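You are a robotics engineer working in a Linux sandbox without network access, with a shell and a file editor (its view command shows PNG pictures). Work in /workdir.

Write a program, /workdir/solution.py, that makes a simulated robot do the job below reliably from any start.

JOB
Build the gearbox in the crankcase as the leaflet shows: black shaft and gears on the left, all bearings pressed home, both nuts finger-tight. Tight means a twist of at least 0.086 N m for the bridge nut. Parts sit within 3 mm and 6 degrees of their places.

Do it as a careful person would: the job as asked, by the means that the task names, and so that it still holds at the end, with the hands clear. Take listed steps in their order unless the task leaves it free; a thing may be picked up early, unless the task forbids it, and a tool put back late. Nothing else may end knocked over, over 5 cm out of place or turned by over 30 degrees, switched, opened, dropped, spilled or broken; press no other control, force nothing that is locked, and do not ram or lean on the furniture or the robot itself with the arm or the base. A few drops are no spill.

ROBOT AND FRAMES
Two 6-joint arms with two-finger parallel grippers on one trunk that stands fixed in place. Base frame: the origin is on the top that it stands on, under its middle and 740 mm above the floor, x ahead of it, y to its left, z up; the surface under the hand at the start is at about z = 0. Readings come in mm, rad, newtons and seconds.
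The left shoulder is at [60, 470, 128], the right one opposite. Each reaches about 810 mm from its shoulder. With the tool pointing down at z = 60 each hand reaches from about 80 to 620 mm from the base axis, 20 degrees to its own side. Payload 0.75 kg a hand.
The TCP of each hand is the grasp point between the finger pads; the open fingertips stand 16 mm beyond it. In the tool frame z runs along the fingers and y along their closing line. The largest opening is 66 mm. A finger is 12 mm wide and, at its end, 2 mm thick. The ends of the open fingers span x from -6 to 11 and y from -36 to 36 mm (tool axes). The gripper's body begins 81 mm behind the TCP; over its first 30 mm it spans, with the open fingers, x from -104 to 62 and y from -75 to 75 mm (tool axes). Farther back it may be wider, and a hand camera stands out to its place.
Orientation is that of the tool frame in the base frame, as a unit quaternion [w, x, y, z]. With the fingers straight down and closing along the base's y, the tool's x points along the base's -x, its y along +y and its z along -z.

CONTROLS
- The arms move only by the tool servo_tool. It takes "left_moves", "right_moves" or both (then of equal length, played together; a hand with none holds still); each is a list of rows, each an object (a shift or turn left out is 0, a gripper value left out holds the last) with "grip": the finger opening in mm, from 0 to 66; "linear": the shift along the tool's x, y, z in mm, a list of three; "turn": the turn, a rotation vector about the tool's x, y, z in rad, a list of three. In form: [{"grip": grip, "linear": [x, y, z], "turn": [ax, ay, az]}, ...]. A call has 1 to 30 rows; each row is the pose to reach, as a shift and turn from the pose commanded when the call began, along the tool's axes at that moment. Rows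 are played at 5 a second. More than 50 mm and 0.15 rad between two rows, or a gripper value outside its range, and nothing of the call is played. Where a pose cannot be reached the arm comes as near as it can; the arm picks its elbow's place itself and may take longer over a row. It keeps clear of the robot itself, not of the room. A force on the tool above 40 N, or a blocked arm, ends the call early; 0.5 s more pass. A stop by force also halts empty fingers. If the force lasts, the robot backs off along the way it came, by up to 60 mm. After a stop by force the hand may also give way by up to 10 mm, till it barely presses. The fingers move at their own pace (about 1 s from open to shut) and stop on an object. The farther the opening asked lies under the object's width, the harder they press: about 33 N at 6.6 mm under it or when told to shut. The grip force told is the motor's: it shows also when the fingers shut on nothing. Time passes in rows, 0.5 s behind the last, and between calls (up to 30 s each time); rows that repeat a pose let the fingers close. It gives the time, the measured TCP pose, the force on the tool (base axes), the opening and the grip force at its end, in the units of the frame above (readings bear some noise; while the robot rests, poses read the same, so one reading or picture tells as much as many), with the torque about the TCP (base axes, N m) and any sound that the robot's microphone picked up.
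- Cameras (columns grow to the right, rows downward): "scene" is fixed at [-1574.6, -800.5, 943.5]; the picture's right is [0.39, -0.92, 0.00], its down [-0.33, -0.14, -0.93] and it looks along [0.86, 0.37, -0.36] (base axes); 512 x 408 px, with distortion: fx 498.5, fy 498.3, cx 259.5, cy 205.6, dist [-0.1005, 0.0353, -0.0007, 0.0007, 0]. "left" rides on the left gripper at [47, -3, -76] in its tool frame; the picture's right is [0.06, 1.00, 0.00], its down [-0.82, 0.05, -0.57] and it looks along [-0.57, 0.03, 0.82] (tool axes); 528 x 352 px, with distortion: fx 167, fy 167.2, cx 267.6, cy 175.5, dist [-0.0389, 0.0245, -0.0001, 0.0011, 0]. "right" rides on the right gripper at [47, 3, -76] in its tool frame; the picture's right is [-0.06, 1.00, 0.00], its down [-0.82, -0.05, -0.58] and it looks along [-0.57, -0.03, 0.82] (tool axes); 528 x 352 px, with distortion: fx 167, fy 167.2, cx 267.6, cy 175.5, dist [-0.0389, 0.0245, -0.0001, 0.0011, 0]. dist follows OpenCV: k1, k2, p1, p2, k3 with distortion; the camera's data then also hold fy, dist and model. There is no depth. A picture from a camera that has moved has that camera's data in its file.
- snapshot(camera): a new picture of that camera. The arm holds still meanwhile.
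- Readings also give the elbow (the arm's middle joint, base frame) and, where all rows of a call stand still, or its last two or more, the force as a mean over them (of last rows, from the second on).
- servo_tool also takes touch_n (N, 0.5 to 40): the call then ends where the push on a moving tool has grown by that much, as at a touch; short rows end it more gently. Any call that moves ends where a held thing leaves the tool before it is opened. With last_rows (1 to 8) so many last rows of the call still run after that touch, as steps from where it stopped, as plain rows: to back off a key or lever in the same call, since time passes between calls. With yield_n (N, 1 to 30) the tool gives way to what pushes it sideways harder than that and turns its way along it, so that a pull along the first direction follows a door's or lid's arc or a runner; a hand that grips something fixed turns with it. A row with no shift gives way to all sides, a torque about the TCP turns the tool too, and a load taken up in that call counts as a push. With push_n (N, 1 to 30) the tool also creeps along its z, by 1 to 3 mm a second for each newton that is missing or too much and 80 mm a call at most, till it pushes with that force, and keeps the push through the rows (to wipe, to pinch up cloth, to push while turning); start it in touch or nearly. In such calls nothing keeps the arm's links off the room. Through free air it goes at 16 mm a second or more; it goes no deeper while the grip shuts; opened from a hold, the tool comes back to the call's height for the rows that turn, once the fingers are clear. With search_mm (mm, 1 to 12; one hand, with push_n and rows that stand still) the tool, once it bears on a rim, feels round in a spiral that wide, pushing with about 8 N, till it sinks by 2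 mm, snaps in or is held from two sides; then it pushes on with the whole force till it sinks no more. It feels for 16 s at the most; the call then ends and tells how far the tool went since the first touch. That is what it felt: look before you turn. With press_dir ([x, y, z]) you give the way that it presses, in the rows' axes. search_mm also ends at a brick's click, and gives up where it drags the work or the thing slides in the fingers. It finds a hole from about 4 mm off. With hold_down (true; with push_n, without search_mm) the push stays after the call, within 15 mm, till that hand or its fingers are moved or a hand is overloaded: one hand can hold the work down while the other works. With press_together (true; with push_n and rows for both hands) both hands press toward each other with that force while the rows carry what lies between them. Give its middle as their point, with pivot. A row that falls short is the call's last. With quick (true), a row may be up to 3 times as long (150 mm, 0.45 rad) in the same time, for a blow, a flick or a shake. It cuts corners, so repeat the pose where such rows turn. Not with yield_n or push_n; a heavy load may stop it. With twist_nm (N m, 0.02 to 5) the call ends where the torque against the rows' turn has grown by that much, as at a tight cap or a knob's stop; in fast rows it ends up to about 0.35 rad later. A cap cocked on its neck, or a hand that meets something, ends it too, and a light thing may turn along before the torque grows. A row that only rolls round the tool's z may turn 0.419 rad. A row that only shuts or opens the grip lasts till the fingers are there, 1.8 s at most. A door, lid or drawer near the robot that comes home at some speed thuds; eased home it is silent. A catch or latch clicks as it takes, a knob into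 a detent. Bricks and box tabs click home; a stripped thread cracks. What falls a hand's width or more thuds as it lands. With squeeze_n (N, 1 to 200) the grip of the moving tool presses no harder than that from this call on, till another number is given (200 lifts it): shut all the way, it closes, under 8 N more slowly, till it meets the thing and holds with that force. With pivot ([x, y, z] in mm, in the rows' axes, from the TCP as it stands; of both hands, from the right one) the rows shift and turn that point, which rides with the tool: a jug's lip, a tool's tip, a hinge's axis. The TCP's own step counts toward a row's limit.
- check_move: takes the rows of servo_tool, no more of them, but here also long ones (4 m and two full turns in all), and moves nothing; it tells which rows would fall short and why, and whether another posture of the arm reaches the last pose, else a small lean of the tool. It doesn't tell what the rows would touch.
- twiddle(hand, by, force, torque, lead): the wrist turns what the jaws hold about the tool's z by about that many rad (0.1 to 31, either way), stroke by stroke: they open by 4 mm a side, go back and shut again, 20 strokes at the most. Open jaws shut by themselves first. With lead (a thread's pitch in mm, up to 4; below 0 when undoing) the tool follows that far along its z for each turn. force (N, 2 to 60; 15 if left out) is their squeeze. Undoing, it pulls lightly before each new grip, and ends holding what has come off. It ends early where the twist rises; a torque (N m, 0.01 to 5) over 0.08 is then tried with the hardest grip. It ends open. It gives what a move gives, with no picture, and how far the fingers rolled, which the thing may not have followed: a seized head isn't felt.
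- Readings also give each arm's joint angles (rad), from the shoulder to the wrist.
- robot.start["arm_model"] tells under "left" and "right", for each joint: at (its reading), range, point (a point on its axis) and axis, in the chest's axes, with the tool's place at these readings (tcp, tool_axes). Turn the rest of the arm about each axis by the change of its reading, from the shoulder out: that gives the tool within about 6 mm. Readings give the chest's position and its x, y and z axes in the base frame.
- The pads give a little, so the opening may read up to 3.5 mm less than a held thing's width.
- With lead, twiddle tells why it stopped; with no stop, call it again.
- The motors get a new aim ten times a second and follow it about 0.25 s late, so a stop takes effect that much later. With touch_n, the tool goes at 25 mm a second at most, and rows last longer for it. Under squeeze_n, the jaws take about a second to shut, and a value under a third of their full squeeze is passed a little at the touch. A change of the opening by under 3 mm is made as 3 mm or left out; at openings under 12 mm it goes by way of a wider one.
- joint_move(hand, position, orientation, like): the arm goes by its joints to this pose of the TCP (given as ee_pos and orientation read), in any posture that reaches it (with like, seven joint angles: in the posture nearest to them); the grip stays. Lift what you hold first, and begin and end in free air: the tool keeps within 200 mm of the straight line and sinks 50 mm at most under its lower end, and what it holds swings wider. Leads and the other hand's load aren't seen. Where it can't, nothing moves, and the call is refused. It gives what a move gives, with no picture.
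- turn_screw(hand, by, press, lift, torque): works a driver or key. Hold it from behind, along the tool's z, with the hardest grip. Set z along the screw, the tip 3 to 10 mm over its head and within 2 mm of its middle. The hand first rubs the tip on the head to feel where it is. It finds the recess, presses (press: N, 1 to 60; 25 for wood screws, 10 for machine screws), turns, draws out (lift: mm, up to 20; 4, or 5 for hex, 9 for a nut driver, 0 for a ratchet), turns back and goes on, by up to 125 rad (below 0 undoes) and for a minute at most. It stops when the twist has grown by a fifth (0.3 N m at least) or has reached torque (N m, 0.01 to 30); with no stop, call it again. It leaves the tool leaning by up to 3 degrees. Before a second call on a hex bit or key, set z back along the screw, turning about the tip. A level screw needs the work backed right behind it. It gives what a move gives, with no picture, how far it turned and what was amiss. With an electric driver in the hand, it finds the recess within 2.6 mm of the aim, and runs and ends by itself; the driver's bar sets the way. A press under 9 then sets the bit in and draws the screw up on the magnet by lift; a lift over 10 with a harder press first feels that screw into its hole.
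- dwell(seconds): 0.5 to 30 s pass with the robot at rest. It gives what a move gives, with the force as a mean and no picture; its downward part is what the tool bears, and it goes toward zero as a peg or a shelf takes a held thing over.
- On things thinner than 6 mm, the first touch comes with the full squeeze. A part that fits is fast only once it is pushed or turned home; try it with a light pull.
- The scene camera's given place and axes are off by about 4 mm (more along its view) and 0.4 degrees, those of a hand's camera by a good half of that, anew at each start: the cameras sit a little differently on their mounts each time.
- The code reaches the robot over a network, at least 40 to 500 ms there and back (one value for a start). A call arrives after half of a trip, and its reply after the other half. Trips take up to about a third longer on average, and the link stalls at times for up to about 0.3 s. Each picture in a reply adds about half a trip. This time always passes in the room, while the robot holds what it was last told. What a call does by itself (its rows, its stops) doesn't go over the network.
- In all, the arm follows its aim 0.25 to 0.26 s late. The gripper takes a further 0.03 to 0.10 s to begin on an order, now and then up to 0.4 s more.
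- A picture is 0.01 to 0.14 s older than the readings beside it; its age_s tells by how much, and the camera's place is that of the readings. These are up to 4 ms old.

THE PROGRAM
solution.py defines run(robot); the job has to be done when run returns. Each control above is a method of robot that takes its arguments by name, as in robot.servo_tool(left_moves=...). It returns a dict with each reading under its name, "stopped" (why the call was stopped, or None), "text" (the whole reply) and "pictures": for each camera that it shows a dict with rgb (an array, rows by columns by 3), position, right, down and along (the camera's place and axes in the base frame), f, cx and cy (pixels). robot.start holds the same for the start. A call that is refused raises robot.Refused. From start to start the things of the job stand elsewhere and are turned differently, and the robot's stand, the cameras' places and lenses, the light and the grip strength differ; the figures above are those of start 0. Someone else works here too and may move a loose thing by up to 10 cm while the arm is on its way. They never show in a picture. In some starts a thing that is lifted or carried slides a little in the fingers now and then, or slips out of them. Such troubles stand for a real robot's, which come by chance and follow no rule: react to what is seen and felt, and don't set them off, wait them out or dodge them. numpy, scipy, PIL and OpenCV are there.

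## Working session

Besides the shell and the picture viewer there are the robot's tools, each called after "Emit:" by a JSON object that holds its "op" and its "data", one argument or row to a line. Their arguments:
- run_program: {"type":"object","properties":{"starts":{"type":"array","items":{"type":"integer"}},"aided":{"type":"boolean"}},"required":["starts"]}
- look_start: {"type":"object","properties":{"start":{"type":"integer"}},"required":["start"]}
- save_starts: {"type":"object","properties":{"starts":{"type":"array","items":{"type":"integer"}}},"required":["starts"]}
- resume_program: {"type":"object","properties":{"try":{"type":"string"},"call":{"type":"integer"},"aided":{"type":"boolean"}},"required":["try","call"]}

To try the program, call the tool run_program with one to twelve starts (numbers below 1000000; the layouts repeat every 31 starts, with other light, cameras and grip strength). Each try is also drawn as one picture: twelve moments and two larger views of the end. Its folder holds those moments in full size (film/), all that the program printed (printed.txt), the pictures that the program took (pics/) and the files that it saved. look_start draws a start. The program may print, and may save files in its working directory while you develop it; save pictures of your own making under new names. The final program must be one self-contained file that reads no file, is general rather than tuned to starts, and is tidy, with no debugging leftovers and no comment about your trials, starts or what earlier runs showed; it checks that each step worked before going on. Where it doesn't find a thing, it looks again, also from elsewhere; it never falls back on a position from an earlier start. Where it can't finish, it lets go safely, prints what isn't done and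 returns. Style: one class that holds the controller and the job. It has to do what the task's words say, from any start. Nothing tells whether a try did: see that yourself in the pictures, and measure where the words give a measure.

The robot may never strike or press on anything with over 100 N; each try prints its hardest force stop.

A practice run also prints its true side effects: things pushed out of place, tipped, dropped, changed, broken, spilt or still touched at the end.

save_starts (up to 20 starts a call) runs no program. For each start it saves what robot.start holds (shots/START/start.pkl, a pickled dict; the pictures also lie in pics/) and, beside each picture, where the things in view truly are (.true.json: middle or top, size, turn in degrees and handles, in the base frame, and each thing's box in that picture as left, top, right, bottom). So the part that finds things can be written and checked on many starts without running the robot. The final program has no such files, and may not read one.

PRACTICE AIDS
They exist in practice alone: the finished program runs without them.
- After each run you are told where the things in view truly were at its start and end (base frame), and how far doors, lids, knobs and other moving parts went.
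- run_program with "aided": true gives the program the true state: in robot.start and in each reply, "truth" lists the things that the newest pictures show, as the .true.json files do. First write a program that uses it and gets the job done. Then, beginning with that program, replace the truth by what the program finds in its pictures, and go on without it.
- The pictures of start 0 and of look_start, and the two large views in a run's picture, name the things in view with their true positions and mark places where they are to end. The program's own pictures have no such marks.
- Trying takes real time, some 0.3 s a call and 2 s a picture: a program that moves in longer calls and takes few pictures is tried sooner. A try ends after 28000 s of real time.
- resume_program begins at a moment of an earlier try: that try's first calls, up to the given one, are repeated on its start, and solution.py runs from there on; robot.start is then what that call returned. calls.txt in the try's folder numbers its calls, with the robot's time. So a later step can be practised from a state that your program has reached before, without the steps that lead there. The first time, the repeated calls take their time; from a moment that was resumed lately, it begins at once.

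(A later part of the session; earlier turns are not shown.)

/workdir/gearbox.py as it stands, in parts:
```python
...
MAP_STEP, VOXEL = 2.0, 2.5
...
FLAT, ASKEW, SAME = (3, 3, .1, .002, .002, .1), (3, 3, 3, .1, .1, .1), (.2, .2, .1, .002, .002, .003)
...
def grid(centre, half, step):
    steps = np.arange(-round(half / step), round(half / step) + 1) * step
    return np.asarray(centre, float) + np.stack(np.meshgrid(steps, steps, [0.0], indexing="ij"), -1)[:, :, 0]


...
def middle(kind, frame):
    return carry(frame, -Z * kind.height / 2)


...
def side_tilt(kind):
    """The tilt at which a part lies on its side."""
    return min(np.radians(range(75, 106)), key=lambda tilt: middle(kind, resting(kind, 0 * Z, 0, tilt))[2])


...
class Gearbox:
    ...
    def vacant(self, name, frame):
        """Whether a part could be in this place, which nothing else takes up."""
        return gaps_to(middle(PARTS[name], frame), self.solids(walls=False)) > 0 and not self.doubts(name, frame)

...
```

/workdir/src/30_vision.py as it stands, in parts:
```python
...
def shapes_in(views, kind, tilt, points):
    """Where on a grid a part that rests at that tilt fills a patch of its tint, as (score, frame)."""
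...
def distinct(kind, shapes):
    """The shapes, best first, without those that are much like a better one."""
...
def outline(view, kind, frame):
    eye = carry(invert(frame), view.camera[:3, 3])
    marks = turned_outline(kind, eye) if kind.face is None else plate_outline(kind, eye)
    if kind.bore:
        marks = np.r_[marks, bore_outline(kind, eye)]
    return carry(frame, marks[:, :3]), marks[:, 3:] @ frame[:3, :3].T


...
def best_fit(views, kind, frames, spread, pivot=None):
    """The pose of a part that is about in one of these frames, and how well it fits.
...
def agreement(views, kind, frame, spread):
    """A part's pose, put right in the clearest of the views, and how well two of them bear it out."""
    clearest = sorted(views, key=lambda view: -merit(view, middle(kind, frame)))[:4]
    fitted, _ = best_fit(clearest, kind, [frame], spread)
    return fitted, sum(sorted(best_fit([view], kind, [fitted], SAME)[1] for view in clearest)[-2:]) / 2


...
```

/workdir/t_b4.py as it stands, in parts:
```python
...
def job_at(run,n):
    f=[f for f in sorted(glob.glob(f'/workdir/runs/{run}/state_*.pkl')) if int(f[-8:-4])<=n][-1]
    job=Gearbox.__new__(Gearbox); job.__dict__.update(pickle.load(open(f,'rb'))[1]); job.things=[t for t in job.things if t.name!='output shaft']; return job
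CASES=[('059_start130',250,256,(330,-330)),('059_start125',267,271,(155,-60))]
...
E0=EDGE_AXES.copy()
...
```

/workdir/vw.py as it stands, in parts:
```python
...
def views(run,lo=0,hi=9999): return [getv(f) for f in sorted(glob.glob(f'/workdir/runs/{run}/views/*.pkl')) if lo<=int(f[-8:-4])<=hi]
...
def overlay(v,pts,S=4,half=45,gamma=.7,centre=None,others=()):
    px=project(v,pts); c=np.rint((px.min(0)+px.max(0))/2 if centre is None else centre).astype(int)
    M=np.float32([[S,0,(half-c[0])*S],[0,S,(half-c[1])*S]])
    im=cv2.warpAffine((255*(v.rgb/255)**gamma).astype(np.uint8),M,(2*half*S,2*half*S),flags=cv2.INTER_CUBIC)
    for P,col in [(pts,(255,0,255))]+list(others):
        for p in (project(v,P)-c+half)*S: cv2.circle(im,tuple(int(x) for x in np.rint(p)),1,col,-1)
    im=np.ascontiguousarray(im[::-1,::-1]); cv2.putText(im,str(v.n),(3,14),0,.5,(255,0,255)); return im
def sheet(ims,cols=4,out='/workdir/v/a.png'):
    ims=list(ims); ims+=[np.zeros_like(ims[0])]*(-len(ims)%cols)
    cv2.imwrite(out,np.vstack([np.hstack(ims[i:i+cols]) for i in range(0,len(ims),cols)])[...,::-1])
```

```bash
cd /workdir; cat inj.py devrun.py; cat t_sv.py; cat off2.py; ls runs | tail -40; df -h /workdir | tail -1; free -m
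```

```text
"""dev only: whole job with a few parts dropped on their way over the crankcase."""
from dev import *
class Inj(Dev):
    armed=None; count=4; cap=4500; plan=None
    def call(s,control,**k):
        if s.armed and control=='servo_tool':
            arm=s.armed; key=arm.side+'_moves'
            if key in k and arm.load:
                rows=k[key]; base=chain(arm,arm.command)[0]; fix=s.tool(arm)@invert(chain(arm,arm.angles)[0])
                P=np.array([carry(fix@base,r.get('linear',[0,0,0])) for r in rows]); d=np.linalg.norm((P-s.aim)[:,:2],axis=1)
                ok=np.flatnonzero(d<s.dist)
                if len(ok) and len(rows)>1:
                    s.armed=None; i=int(ok[0]); w=float(min(66,arm.width+7))
                    k[key]=rows[:i+1][-22:]+[dict(rows[i],grip=w)]*3+[dict(rows[i],grip=0.)]*4
                    name=arm.load.name; Dev.call(s,control,**k); s.L('INJECTED',name,'at',P[i]-s.case[:3,3]); return 'lost'
        return Dev.call(s,control,**k)
    def insert(s,way,step):
        if s.plan is None:
            s.rng=np.random.default_rng(int(os.getcwd().split('start')[-1])); s.plan=[(st.name,round(st.place[1,3])) for st in s.rng.choice(leaflet_steps(),s.count,replace=False)]; s.L('PLAN',s.plan)
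        key=(step.name,round(step.place[1,3]))
        if key in s.plan:
            s.plan.remove(key); s.armed=way.arm; s.aim=step.frame[:3,3]; s.dist=s.rng.choice([15,45,70,100])
        try: Dev.insert(s,way,step)
        finally: s.armed=None
"""dev wrapper: logs every call, pickles state for resume."""
import numpy as np, pickle, time, os, json, traceback
np.set_printoptions(linewidth=200,suppress=True,precision=2)
LOG=open('log.txt','w')
def log(*a): print(*a,file=LOG,flush=True)
class Proxy:
    def __init__(s,robot,n=0): s._r=robot; s.start=robot.start; s.Refused=robot.Refused; s.n=n; s.texts=open('texts.txt','w'); s.t=0; s.truth=robot.start.get('truth')
    def __getattr__(s,name):
        f=getattr(s._r,name)
        def g(**kw):
            s.n+=1
            try: r=f(**kw)
            except s.Refused as e:
                log(s.n,'REFUSED',name,e); raise
            s.t=r.get('t',s.t)
            if r.get('truth'): s.truth=r['truth']
            print('###',s.n,name,{k:(len(v) if k.endswith('moves') else v) for k,v in kw.items()},'\n',r['text'],file=s.texts,flush=True)
            if r.get('stopped'): log(s.n,'STOPPED',name,r['stopped'])
            return r
        return g
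def save(job,tag=''):
    d={k:v for k,v in job.__dict__.items() if k not in('robot','reply')}
    d['case_views']=[type(v)(**dict(v.__dict__,rgb=v.rgb.astype(np.uint8) if 'output' in tag or tag=='drop' else None,colours=None,clear=None)) for v in job.case_views]
    pickle.dump((job.robot.n,d),open(f'state_{job.robot.n:04d}.pkl','wb')); log(job.robot.n,'STATE',tag,'t=%.0f'%job.robot.t)
def load(cls,robot,path):
    n,d=pickle.load(open(path,'rb')); job=cls.__new__(cls); job.__dict__.update(d); job.robot=Proxy(robot,n)
    for v in job.__dict__.setdefault('case_views',[]): v.rgb=None if v.rgb is None else v.rgb.astype(np.float32)
    return job
def keep_views(job):
    """store every view (small) for offline work"""
    os.makedirs('views',exist_ok=True); cls=type(job); look=cls.look
    def look2(s,arm):
        v=look(s,arm)
        pickle.dump(dict(n=s.robot.n,side=arm.side,angles=v.angles,camera=v.camera,lens=v.lens,rgb=v.rgb.astype(np.uint8),width=arm.width,arm=arm,others=[a.angles for a in s.arms],case=s.case,screens=v.screens,truth=s.robot.truth),open(f'views/{s.robot.n:04d}.pkl','wb'))
        return v
    cls.look=look2
"""survey replay: what is listed against the reference; true / best false score for each shaped part"""
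from off2 import *
def one(s):
    job,vs=replay(*ALL[s]); D=[]; ag=gearbox.agreement; ds=gearbox.distinct; cur=[0]
    for v in vs: job.list_rings(v,RINGED)
    def ls(views,name,points):
        kind,fits=PARTS[name],[]
        for spread,shapes in job.guesses(views,name,points):
            for score,frame in islice((sh for sh in distinct(kind,shapes) if job.vacant(name,sh[1])),10):
                frame,share=agreement(views,kind,frame,spread); fits.append((share+score/2,frame)); D.append((name,score,share,middle(kind,frame)))
            fits.sort(key=lambda fit:-fit[0])
            for score,frame in fits:
                if score>kind.sure and job.missing(name) and job.vacant(name,frame): job.things.append(thing_of(name,frame))
            if not job.missing(name): break
        return []
    job.list_shapes=ls; job.take_stock(vs); out='%3d (%2d)'%(s,s%31)
    for name in SHAPED:
        ref=reference(s,name); near=lambda p,q:np.linalg.norm(p-q)<10
        good=[max([sh+x/2 for n,x,sh,p in D if n==name and near(p,q)]+[0]) for q in ref]
        bad=max([sh+x/2 for n,x,sh,p in D if n==name and all(np.linalg.norm(p-q)>25 for q in ref)]+[0])
        out+=' %s %.2f/%.2f'%(name[:4],min(good+[9]),bad)
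    out+=' '+str([k for k in PARTS if job.missing(k)] or '')
    out+=''.join(' WRONG '+fdesc(t.name,t.frame) for t in job.things if min([np.linalg.norm(middle(PARTS[t.name],t.frame)-q) for q in reference(s,t.name)]+[99])>8)
    return out
if __name__=='__main__':
    from multiprocessing import Pool
    with Pool(2) as p:
        for o in p.imap(one,[int(a) for a in sys.argv[1:]] or sorted(ALL)): print(o,flush=True)
"""survey replay over all distinct starts"""
import os,re,json
os.environ.setdefault('OMP_NUM_THREADS','1'); os.environ.setdefault('OPENBLAS_NUM_THREADS','1')
from off import *
import gearbox
ALL={}
for d in sorted(glob.glob('/workdir/runs/0[4-9]*_start*')):
    r=os.path.basename(d); s=int(r.split('start')[1])
    if int(r[:3])>=45 and glob.glob(d+'/state_*.pkl') and os.path.exists(d+'/views/0004.pkl')+os.path.exists(d+'/views/0002.pkl')+os.path.exists(d+'/views/0003.pkl'):
        m=re.search(r'^(\d+) t=\d+ EXPLORED',open(d+'/log.txt').read(),re.M)
        if m and int(r[:3])>=45: ALL[s]=(r,int(m.group(1)))
def listed(r):
    out=[]
    for l in open(f'/workdir/runs/{r}/log.txt').read().split('EXPLORED')[1].split('\n')[1:]:
        m=re.match(r'^     ([a-z ]+) \[(.*?)\] tilt (\S+)',l)
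        if not m: break
        out.append((m.group(1),np.array(m.group(2).split(),float),float(m.group(3))))
    return out
def case_of(r): return np.array(re.search(r'case \[(.*?)\]',open(f'/workdir/runs/{r}/log.txt').read()).group(1).split(),float)
def reference(s,name):
    """places of that part in this start's layout, from all its runs, in this start's calibrated frame"""
    mine=listed(ALL[s][0]); ring=lambda L:{n:p for n,p,_ in L if 'gear' in n}; A=ring(mine); P=[]
    for t in ALL:
        if t%31==s%31:
            L=listed(ALL[t][0]); B=ring(L); k=[n for n in A if n in B]
            a,b=np.polyfit([B[n][:2]@(1,1j) for n in k],[A[n][:2]@(1,1j) for n in k],1)
            for n,p,tilt in L:
                if n==name: z=p[:2]@(1,1j)*a+b; P.append(np.array([z.real,z.imag,p[2]]))
    K=[]
    for p in P:
        g=[k for k in K if np.linalg.norm(k[0]-p)<12]
        g[0].append(p) if g else K.append([p])
    return [np.median(k,0) for k in sorted(K,key=len,reverse=True)[:PARTS[name].count]]
if __name__=='__main__':
    print(len(ALL),sorted(ALL)); print([s for s in ALL if len(reference(s,'nut'))<2])
056_start75
056_start77
056_start78
056_start81
057_start100
057_start106
057_start112
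057_start63
057_start67
057_start68
057_start70
057_start73
057_start76
057_start79
057_start80
057_start97
058_start101
058_start102
058_start103
058_start104
058_start105
058_start107
058_start93
058_start94
058_start95
058_start96
058_start98
058_start99
059_start124
059_start125
059_start126
059_start127
059_start128
059_start130
059_start131
059_start133
059_start134
059_start136
059_start138
059_start142
/dev/vda        252G   20G   62G  24% /
               total        used        free      shared  buff/cache   available
Mem:            3984         408        3479          13         370        3575
Swap:              0           0           0
```

```bash
cd /workdir; time python3 t_b4.py; cat > t.py <<'E'
from t_b4 import *
ims=[]
for run,lo,hi,P in CASES:
    vs=views(run,lo,hi)[:3]; job=job_at(run,lo)
    shapes=[sh for t in side_tilt(kind)-np.array([0,.25]) for sh in shapes_in(vs,kind,t,grid((*P,0),100,MAP_STEP))]
    sc,f=next(sh for sh in distinct(kind,shapes) if job.vacant('output shaft',sh[1]))
    for v in vs: ims.append(overlay(v,outline(v,kind,f)[0][::3],S=4,half=48,gamma=1))
sheet(ims,cols=3)
E
python3 t.py
```

```text
059_start130 [251, 253, 256] (330, -330) [335.0, -329.0, 9.0]
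   0.88 [ 329.84 -329.63    9.2 ] tilt  92 yaw -128 gap  37.8 | 0.41 z11 t93 | 0.42 z11 t93 | 0.57 z7 t90
   0.82 [ 330.47 -328.74    9.2 ] tilt  92 yaw   53 gap  37.8 | 0.43 z10 t92 | 0.42 z11 t93 | 0.37 z5 t87
   0.56 [ 361.24 -189.74   18.8 ] tilt  78 yaw  150 gap  -8.6 | 0.27 z15 t74 | 0.26 z15 t74 | 0.24 z16 t75
   0.49 [ 361.67 -277.5    18.8 ] tilt  78 yaw   60 gap   8.9 | 0.16 z21 t80 | 0.14 z21 t80 | 0.10 z21 t80
   0.43 [ 175.62 -299.03   18.8 ] tilt  78 yaw   90 gap  -8.7 | 0.11 z18 t77 | 0.11 z17 t77 | 0.10 z17 t76
059_start125 [269, 271] (155, -60) [156.0, -58.0, 9.0]
   0.98 [156.32 -57.9    9.2 ] tilt  92 yaw  -75 gap  27.6 | 0.35 z11 t93 | 0.33 z11 t93 | 0.68 z8 t91
   0.88 [155.38 -54.84   9.2 ] tilt  92 yaw  105 gap  27.4 | 0.40 z11 t94 | 0.39 z10 t93 | 0.38 z11 t93
   0.54 [407.21 109.33   9.2 ] tilt  92 yaw  -90 gap  -5.0 | 0.68 z14 t96 | 0.69 z14 t96 | 0.67 z14 t97
   0.51 [407.3  117.14   9.2 ] tilt  92 yaw   90 gap  -7.1 | 0.64 z10 t90 | 0.64 z11 t91 | 0.56 z11 t91
   0.44 [115.5  -44.79  18.8 ] tilt  78 yaw   30 gap  -8.7 | 0.18 z15 t74 | 0.17 z14 t72 | 0.14 z13 t71
059_start126 [258, 260, 262] (120.0, 90.0) [123.0, 93.0, 9.0]
   0.90 [119.39  88.     9.2 ] tilt  92 yaw  127 gap  47.4 | 0.52 z8 t91 | 0.55 z8 t90 | 0.58 z9 t91
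   0.83 [119.36  87.54   9.2 ] tilt  92 yaw  -53 gap  47.5 | 0.45 z11 t92 | 0.46 z12 t92 | 0.47 z9 t90
   0.46 [-28.62 -75.95  18.8 ] tilt  78 yaw   75 gap -16.5 | 0.00 z18 t77 | 0.00 z17 t76 | 0.04 z19 t78
   0.44 [152.18  44.33  18.8 ] tilt  78 yaw  -53 gap  28.3 | 0.18 z21 t80 | 0.20 z21 t80 | 0.21 z19 t78
   0.40 [ 87.88 129.81  18.8 ] tilt  78 yaw  127 gap  56.9 | 0.20 z17 t77 | 0.19 z16 t76 | 0.21 z19 t77
059_start128 [584, 586, 588] (300.0, 330.0) [303.0, 323.0, 9.0]
   0.88 [299.86 325.04   9.2 ] tilt  92 yaw  172 gap  42.5 | 0.56 z7 t89 | 0.67 z8 t89 | 0.65 z10 t92
   0.83 [301.27 325.24   9.2 ] tilt  92 yaw   -8 gap  47.0 | 0.42 z9 t91 | 0.44 z7 t89 | 0.42 z8 t90
   0.56 [456.53 342.47  18.8 ] tilt  78 yaw   15 gap -12.1 | 0.33 z18 t77 | 0.29 z18 t77 | 0.27 z18 t77
   0.54 [520.15 351.27   9.2 ] tilt  92 yaw    7 gap  30.4 | 0.42 z14 t96 | 0.36 z13 t95 | 0.32 z13 t95
   0.53 [519.61 351.05   9.2 ] tilt  92 yaw  180 gap  31.6 | 0.51 z12 t88 | 0.43 z10 t87 | 0.26 z13 t96
059_start131 [300, 302, 304] (120.0, 120.0) [118.0, 126.0, 9.0]
   0.91 [124.71 122.78   9.2 ] tilt  92 yaw  127 gap  57.1 | 0.46 z11 t93 | 0.60 z8 t90 | 0.58 z10 t92
   0.83 [125.08 121.12   9.2 ] tilt  92 yaw  -53 gap  57.2 | 0.52 z12 t93 | 0.49 z12 t92 | 0.50 z9 t90
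   0.49 [ 34.2  -48.32   9.2 ] tilt  92 yaw -113 gap  -9.8 | 0.59 z8 t90 | 0.41 z9 t92 | 0.43 z9 t92
   0.49 [ 35.71 -45.6    9.2 ] tilt  92 yaw   68 gap  -6.1 | 0.46 z10 t92 | 0.38 z9 t91 | 0.54 z11 t86
   0.48 [216.98  25.88  18.8 ] tilt  78 yaw  -90 gap -10.4 | 0.40 z11 t72 | 0.40 z12 t72 | 0.39 z12 t72
real	0m29.443s
user	0m28.639s
sys	0m0.286s
```

View /workdir/v/a.png

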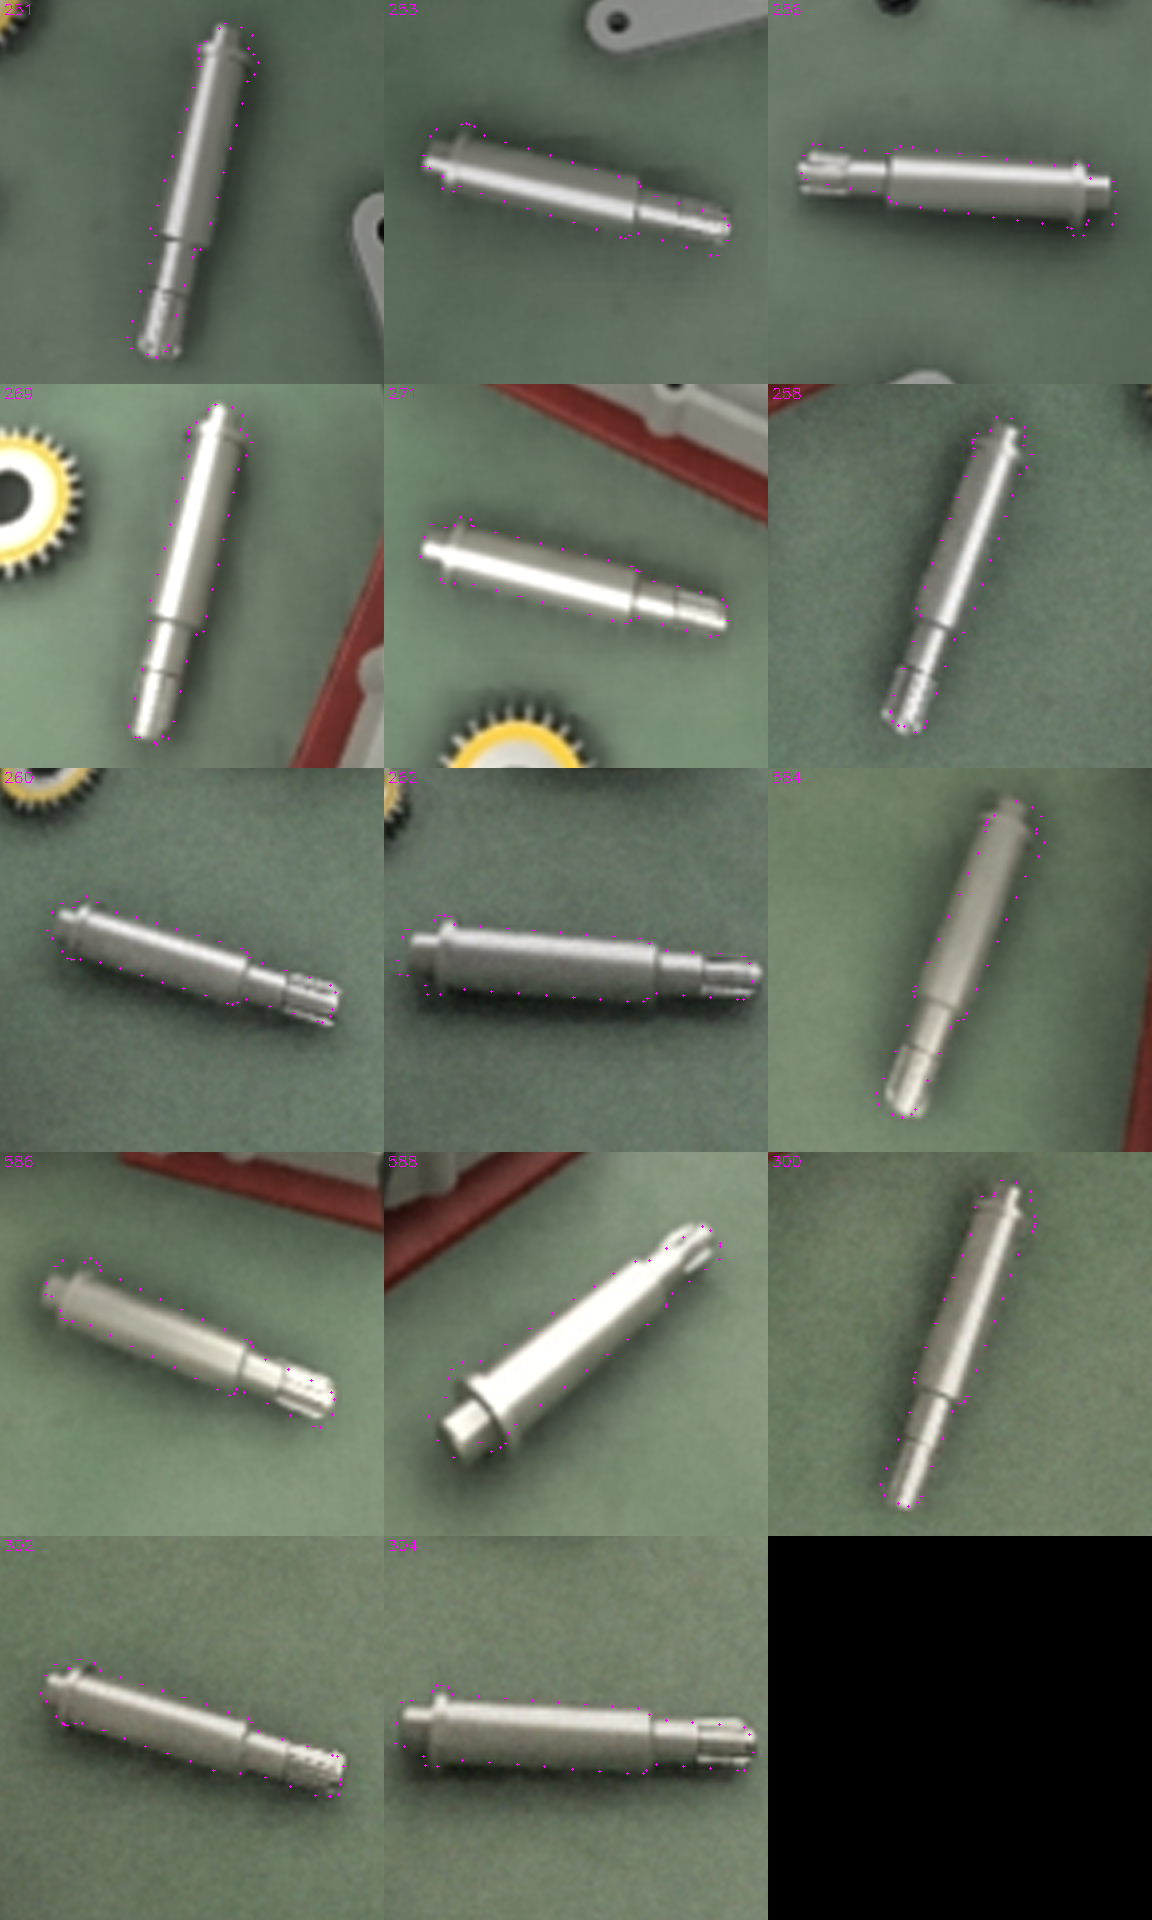

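```bash
cd /workdir; cat > t.py <<'E'
from t_b4 import *
for run,lo,hi,P in CASES:
    vs=views(run,lo,hi)[:3]; job=job_at(run,lo); print(run,[t for t in vs[-1].truth if 'output' in t['name']][0])
    shapes=[sh for t in side_tilt(kind)-np.array([0,.25]) for sh in shapes_in(vs,kind,t,grid((*P,0),260,MAP_STEP))]
    for sc,f in islice((sh for sh in distinct(kind,shapes) if job.vacant('output shaft',sh[1])),2):
        out='   %.2f %s yaw %4.0f'%(sc,middle(kind,f),np.degrees(np.arctan2(f[1,2],f[0,2])))
        for w in((.2,1,1),(.1,1,1),(.1,1.5,1.5),(0.05,1.5,1.5)):
            gearbox.EDGE_AXES=E0*np.float32(w); g,sh=agreement(vs,kind,f,ASKEW); out+=' | %.2f %s y%.0f'%(sh,middle(kind,g).round(0),np.degrees(np.arctan2(g[1,2],g[0,2])))
            out+=' '+','.join('%.0f'%(100*best_fit([v],kind,[f],FLAT)[1]) for v in vs)
        print(out)
E
python3 t.py
```

```text
059_start130 {'name': 'output shaft', 'centre': [335.0, -329.0, 9.0], 'size': [21.0, 21.0, 97.0], 'yaw': -37.0, 'tilt': 92, 'foot_top_z': [-7.0, 26.0]}
   0.88 [ 329.84 -329.63    9.2 ] yaw -128 | 0.57 [ 330. -330.    7.] y-125 45,56,50 | 0.59 [ 330. -331.    8.] y-125 56,52,46 | 0.62 [ 330. -330.    9.] y-124 59,54,60 | 0.60 [ 330. -331.    9.] y-124 59,54,56
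   0.82 [ 330.47 -328.74    9.2 ] yaw   53 | 0.37 [ 331. -330.    5.] y57 48,42,32 | 0.39 [ 331. -330.    5.] y57 44,42,33 | 0.48 [ 331. -330.    6.] y56 50,52,32 | 0.47 [ 331. -330.    7.] y56 48,53,32
059_start125 {'name': 'output shaft', 'centre': [156.0, -58.0, 9.0], 'size': [21.0, 21.0, 97.0], 'yaw': 26.0, 'tilt': 92, 'foot_top_z': [-5.0, 23.0]}
   0.98 [156.32 -57.9    9.2 ] yaw  -75 | 0.68 [156. -58.   8.] y-75 69,65 | 0.72 [156. -58.   8.] y-75 71,73 | 0.73 [156. -58.   9.] y-75 72,77 | 0.75 [156. -58.   9.] y-75 69,77
   0.88 [155.38 -54.84   9.2 ] yaw  105 | 0.38 [159. -56.  11.] y107 44,46 | 0.44 [156. -57.   8.] y105 45,45 | 0.52 [156. -57.   9.] y105 61,50 | 0.52 [156. -57.   9.] y105 57,46
059_start126 {'name': 'output shaft', 'centre': [123.0, 93.0, 9.0], 'size': [21.0, 21.0, 97.0], 'yaw': 41.0, 'tilt': 92, 'foot_top_z': [-7.0, 25.0]}
   0.90 [119.39  88.     9.2 ] yaw  127 | 0.58 [118.  90.   9.] y128 55,61,59 | 0.55 [118.  90.   9.] y127 55,63,60 | 0.57 [118.  90.   9.] y127 57,64,57 | 0.57 [118.  90.   9.] y127 55,64,65
   0.83 [119.36  87.54   9.2 ] yaw  -53 | 0.47 [119.  89.   9.] y-53 47,42,47 | 0.45 [119.  89.   9.] y-53 47,45,46 | 0.45 [120.  89.   9.] y-54 52,45,50 | 0.45 [119.  89.   9.] y-54 51,46,51
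059_start128 {'name': 'output shaft', 'centre': [303.0, 323.0, 9.0], 'size': [21.0, 21.0, 97.0], 'yaw': -94.0, 'tilt': 92, 'foot_top_z': [-5.0, 24.0]}
   0.88 [299.86 325.04   9.2 ] yaw  172 | 0.65 [300. 326.  10.] y176 61,67,64 | 0.62 [300. 326.  10.] y177 61,67,57 | 0.64 [300. 326.  10.] y177 66,65,52 | 0.64 [300. 326.  10.] y177 66,64,52
   0.83 [301.27 325.24   9.2 ] yaw   -8 | 0.42 [301. 325.   8.] y-5 47,28,29 | 0.43 [301. 325.   8.] y-5 43,31,30 | 0.48 [301. 325.   8.] y-5 55,33,33 | 0.47 [301. 325.   8.] y-5 46,33,34
059_start131 {'name': 'output shaft', 'centre': [118.0, 126.0, 9.0], 'size': [21.0, 21.0, 97.0], 'yaw': -150.0, 'tilt': 92, 'foot_top_z': [-5.0, 23.0]}
   0.91 [124.71 122.78   9.2 ] yaw  127 | 0.58 [124. 124.  10.] y129 57,60,59 | 0.59 [124. 124.  10.] y129 55,61,56 | 0.61 [124. 124.  10.] y129 57,66,52 | 0.62 [124. 124.  10.] y129 57,63,52
   0.83 [125.08 121.12   9.2 ] yaw  -53 | 0.50 [125. 123.   9.] y-53 51,60,33 | 0.47 [125. 123.   9.] y-52 37,61,32 | 0.49 [125. 123.   9.] y-52 38,60,34 | 0.51 [125. 123.   9.] y-52 39,60,31
```

```bash
cd /workdir; for s in 130 126 128 131; do echo == $s; awk '/had to be laid/{f=1} f' runs/059_start$s/log.txt | grep -v "look_at\|sink to\|STATE" | cut -c1-230 | head -14; done
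```

```text
== 130
249 t=636 FAILURE the output shaft had to be laid down anew [([335.0, -329.0, 9.0], 92, -37.0)]
249 t=636 BEGIN fit output shaft -21
249 t=636   scan output shaft 1
286 t=761   compare 256 [] TRUE [([335.0, -329.0, 9.0], 92, -37.0)]
297 t=793   strays 286 output shaft [ 330.3 -330.    45.4] 125 cpu 286 0.72  [ 332.6 -331.5   11.9] tilt 95 yaw 61 ; 0.68  [ 359.  -238.4   54.8] tilt 32 yaw -104 ; 0.65  [ 332.4 -332.1   15.1] tilt 90 yaw -126 TRUE [([335.0, -329
308 t=855   strays 297 output shaft [ 332.6 -331.5   11.9] 18 cpu 22 0.78  [ 329.5 -330.3   13.3] tilt 85 yaw -124 ; 0.78  [ 332.9 -332.4   12.5] tilt 91 yaw 59 ; 0.49  [ 329.1 -330.4   42.6] tilt 154 yaw -119 TRUE [([335.0, -329.
317 t=910   strays 308 output shaft [ 359.  -238.4   54.8] 18 cpu 15 0.66  [ 359.8 -238.2   51.4] tilt 31 yaw -102 ; 0.66  [ 365.4 -256.3   62.4] tilt 149 yaw 56 ; 0.43  [ 360.5 -220.2   50. ] tilt 136 yaw -1 TRUE [([335.0, -329.0
328 t=972   strays 317 output shaft [ 332.4 -332.1   15.1] 18 cpu 21 0.76  [ 329.  -331.    13.7] tilt 86 yaw -124 ; 0.54  [ 330.  -328.9    6.7] tilt 84 yaw 50 ; 0.44  [ 331.9 -329.7   41.6] tilt 150 yaw -125 TRUE [([335.0, -329.
339 t=1034   strays 328 output shaft [316.5 -51.4  45.4] 125 cpu 287 0.76  [215.4 -74.7  39.7] tilt 77 yaw 88 ; 0.74  [ 371.5 -174.    55.7] tilt 144 yaw -62 ; 0.69  [ 379.2 -191.2   33.9] tilt 46 yaw 113 TRUE [([335.0, -329.0, 9.
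350 t=1095   strays 339 output shaft [215.4 -74.7  39.7] 18 cpu 17 0.77  [214.  -75.5  37.5] tilt 88 yaw 92 ; 0.56  [233.3 -92.9  66.9] tilt 63 yaw -71 ; 0.53  [204.4 -63.3  44.9] tilt 91 yaw -93 TRUE [([335.0, -329.0, 9.0], 92, -
359 t=1149   strays 350 output shaft [ 371.5 -174.    55.7] 18 cpu 17 0.65  [ 359.4 -177.2   60.3] tilt 145 yaw -86 ; 0.50  [ 377.7 -183.    49.6] tilt 42 yaw 109 ; 0.38  [ 357.1 -192.2   21.8] tilt 80 yaw 139 TRUE [([335.0, -329.
368 t=1203   strays 359 output shaft [ 379.2 -191.2   33.9] 18 cpu 18 0.68  [ 379.7 -191.9   37.1] tilt 44 yaw 111 ; 0.49  [ 362.1 -209.6   49.8] tilt 136 yaw -14 ; 0.34  [ 363.  -198.    31.1] tilt 85 yaw -53 TRUE [([335.0, -329.
368 t=1203   scan output shaft 27
485 t=1986   strays 476 output shaft [ 320.  -225.    45.4] 125 cpu 228 0.73  [ 332.8 -333.3   13.6] tilt 96 yaw -124 ; 0.66  [ 270.2 -166.3   41.1] tilt 93 yaw 179 ; 0.62  [ 277.3 -165.9   40.4] tilt 92 yaw 2 TRUE [([335.0, -329.
== 126
254 t=596 FAILURE the output shaft had to be laid down anew [([123.0, 93.0, 9.0], 92, 41.0)]
254 t=596 BEGIN fit output shaft -21
254 t=596   scan output shaft 1
272 t=659   strays 260 output shaft [119.6  89.3   6.8] 18 cpu 20 0.74  [121.4  92.8  12. ] tilt 94 yaw 129 ; 0.67  [117.9  96.5  15.1] tilt 101 yaw -54 ; 0.63  [108.2 100.8  43.4] tilt 32 yaw -78 TRUE [([123.0, 93.0, 9.0], 92, 41
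272 t=659 take left output shaft [119.6  89.3   6.8] tilt 89 yaw 128 grip yaw 0.00 lean 0.90
279 t=703   width 15.8
282 t=712   held [ 1.5 -0.2 -0.6] [-0.1  1.5  0.1] mid [ -5.2 -22.2 108.5] [([271.0, 127.0, 108.0], 3, -156.0)]
295 t=732   inspect (array([-0. ,  0. , -0.2]), 'tilt 0')
298 t=738   inspect (array([-0. ,  0.1, -0.3]), 'tilt 1')
298 t=738 OK fit output shaft -21 cpu 28 [([276.0, 129.0, 80.0], 0, -157.0)]
298 t=738 BEGIN fit main shaft 21
298 t=738 take left main shaft [566.2 401.5  41.5] tilt 0 yaw -0 grip yaw -0.79 lean 0.60
308 t=768   width 15.8
310 t=779 INJECTED main shaft at [ 14.   41.7 250.4]
== 128
581 t=1578 FAILURE the output shaft had to be laid down anew [([303.0, 323.0, 9.0], 92, -94.0)]
581 t=1578 BEGIN fit output shaft -21
581 t=1578   scan output shaft 1
594 t=1641   strays 586 output shaft [300.8 325.6   6.9] 18 cpu 20 1.13  [300.7 325.6   9.4] tilt 91 yaw 177 ; 0.77  [302.2 326.6   9.8] tilt 89 yaw -8 ; 0.49  [317.7 345.8  42.9] tilt 41 yaw 128 TRUE [([303.0, 323.0, 9.0], 92, -9
594 t=1641 take left output shaft [300.7 325.6   9.4] tilt 91 yaw 177 grip yaw 0.00 lean 1.00
603 t=1692   width 16.0
606 t=1700   held [ 1.7 -0.3 -0.2] [-0.2 -1.9  0.3] mid [  2.9 -18.4 107.3] [([279.0, 132.0, 108.0], 1, -47.0)]
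613 t=1711   held [ 0.1  0.  -0. ] [ 0. -0. -0.] mid [  0.7 -19.4  97. ] [([277.0, 131.0, 98.0], 3, -47.0)]
620 t=1720   held [ 0.  0. -0.] [ 0. -0. -0.] mid [  0.6 -18.9  99.7] [([277.0, 131.0, 100.0], 3, -47.0)]
635 t=1745   inspect (array([-0. ,  0. ,  0.2]), 'tilt 0')
638 t=1751   inspect (array([ 0. ,  0. , -0.4]), 'tilt 1')
638 t=1751 OK fit output shaft -21 cpu 31 [([276.0, 129.0, 80.0], 0, -49.0)]
638 t=1751 BEGIN fit main shaft 21
638 t=1751 take left main shaft [391.1 419.7  10.9] tilt 96 yaw -160 grip yaw 0.00 lean 0.90
== 131
298 t=920 FAILURE the output shaft had to be laid down anew [([118.0, 126.0, 9.0], 92, -150.0)]
298 t=920 BEGIN fit output shaft -21
298 t=920   scan output shaft 1
313 t=976   strays 302 output shaft [127.8 125.   11.4] 18 cpu 19 0.79  [124.6 125.   11.3] tilt 89 yaw 128 ; 0.77  [126.7 127.   11.9] tilt 90 yaw -53 ; 0.53  [119.7 111.   42.8] tilt 31 yaw -82 TRUE [([118.0, 126.0, 9.0], 92, -1
313 t=976 take left output shaft [127.8 125.   11.4] tilt 93 yaw -54 grip yaw 0.00 lean 1.00
316 t=1014 FAILURE the output shaft is not where it was [([118.0, 126.0, 9.0], 92, -150.0)]
316 t=1014 BEGIN fit output shaft -21
316 t=1014   scan output shaft 1
351 t=1150   compare 323 [] TRUE [([118.0, 126.0, 9.0], 92, -150.0)]
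362 t=1188   strays 351 output shaft [127.8 125.   45.4] 125 cpu 280 0.76  [126.2 127.   12.9] tilt 88 yaw -55 ; 0.71  [126.2 127.1  14. ] tilt 89 yaw 130 ; 0.64  [226.7  61.3  70.4] tilt 151 yaw -77 TRUE [([118.0, 126.0, 9.0], 92
373 t=1252   strays 362 output shaft [126.2 127.   12.9] 18 cpu 21 0.77  [126.9 126.4  12. ] tilt 89 yaw -54 ; 0.77  [125.4 125.8   7.6] tilt 88 yaw 128 ; 0.63  [123.3 109.1  41.3] tilt 31 yaw 157 TRUE [([118.0, 126.0, 9.0], 92, -
384 t=1316   strays 373 output shaft [126.2 127.1  14. ] 18 cpu 21 0.74  [125.4 126.    7.6] tilt 88 yaw 128 ; 0.61  [126.7 126.8  12. ] tilt 88 yaw -54 ; 0.59  [123.3 109.7  41.2] tilt 32 yaw 156 TRUE [([118.0, 126.0, 9.0], 92, -
395 t=1380   strays 384 output shaft [226.7  61.3  70.4] 18 cpu 21 0.73  [217.5  47.8  62.4] tilt 9 yaw 133 ; 0.65  [225.3  61.5  70.2] tilt 150 yaw -76 ; 0.63  [217.4  68.9  46.7] tilt 94 yaw 95 TRUE [([118.0, 126.0, 9.0], 92, -1
406 t=1444   strays 395 output shaft [327.8 146.2  45.4] 125 cpu 283 0.72  [391.  246.7  67.4] tilt 140 yaw 59 ; 0.71  [400.6 264.9  54.8] tilt 45 yaw -120 ; 0.69  [243.4 132.1  80.4] tilt 33 yaw 58 TRUE [([118.0, 126.0, 9.0], 92,
```

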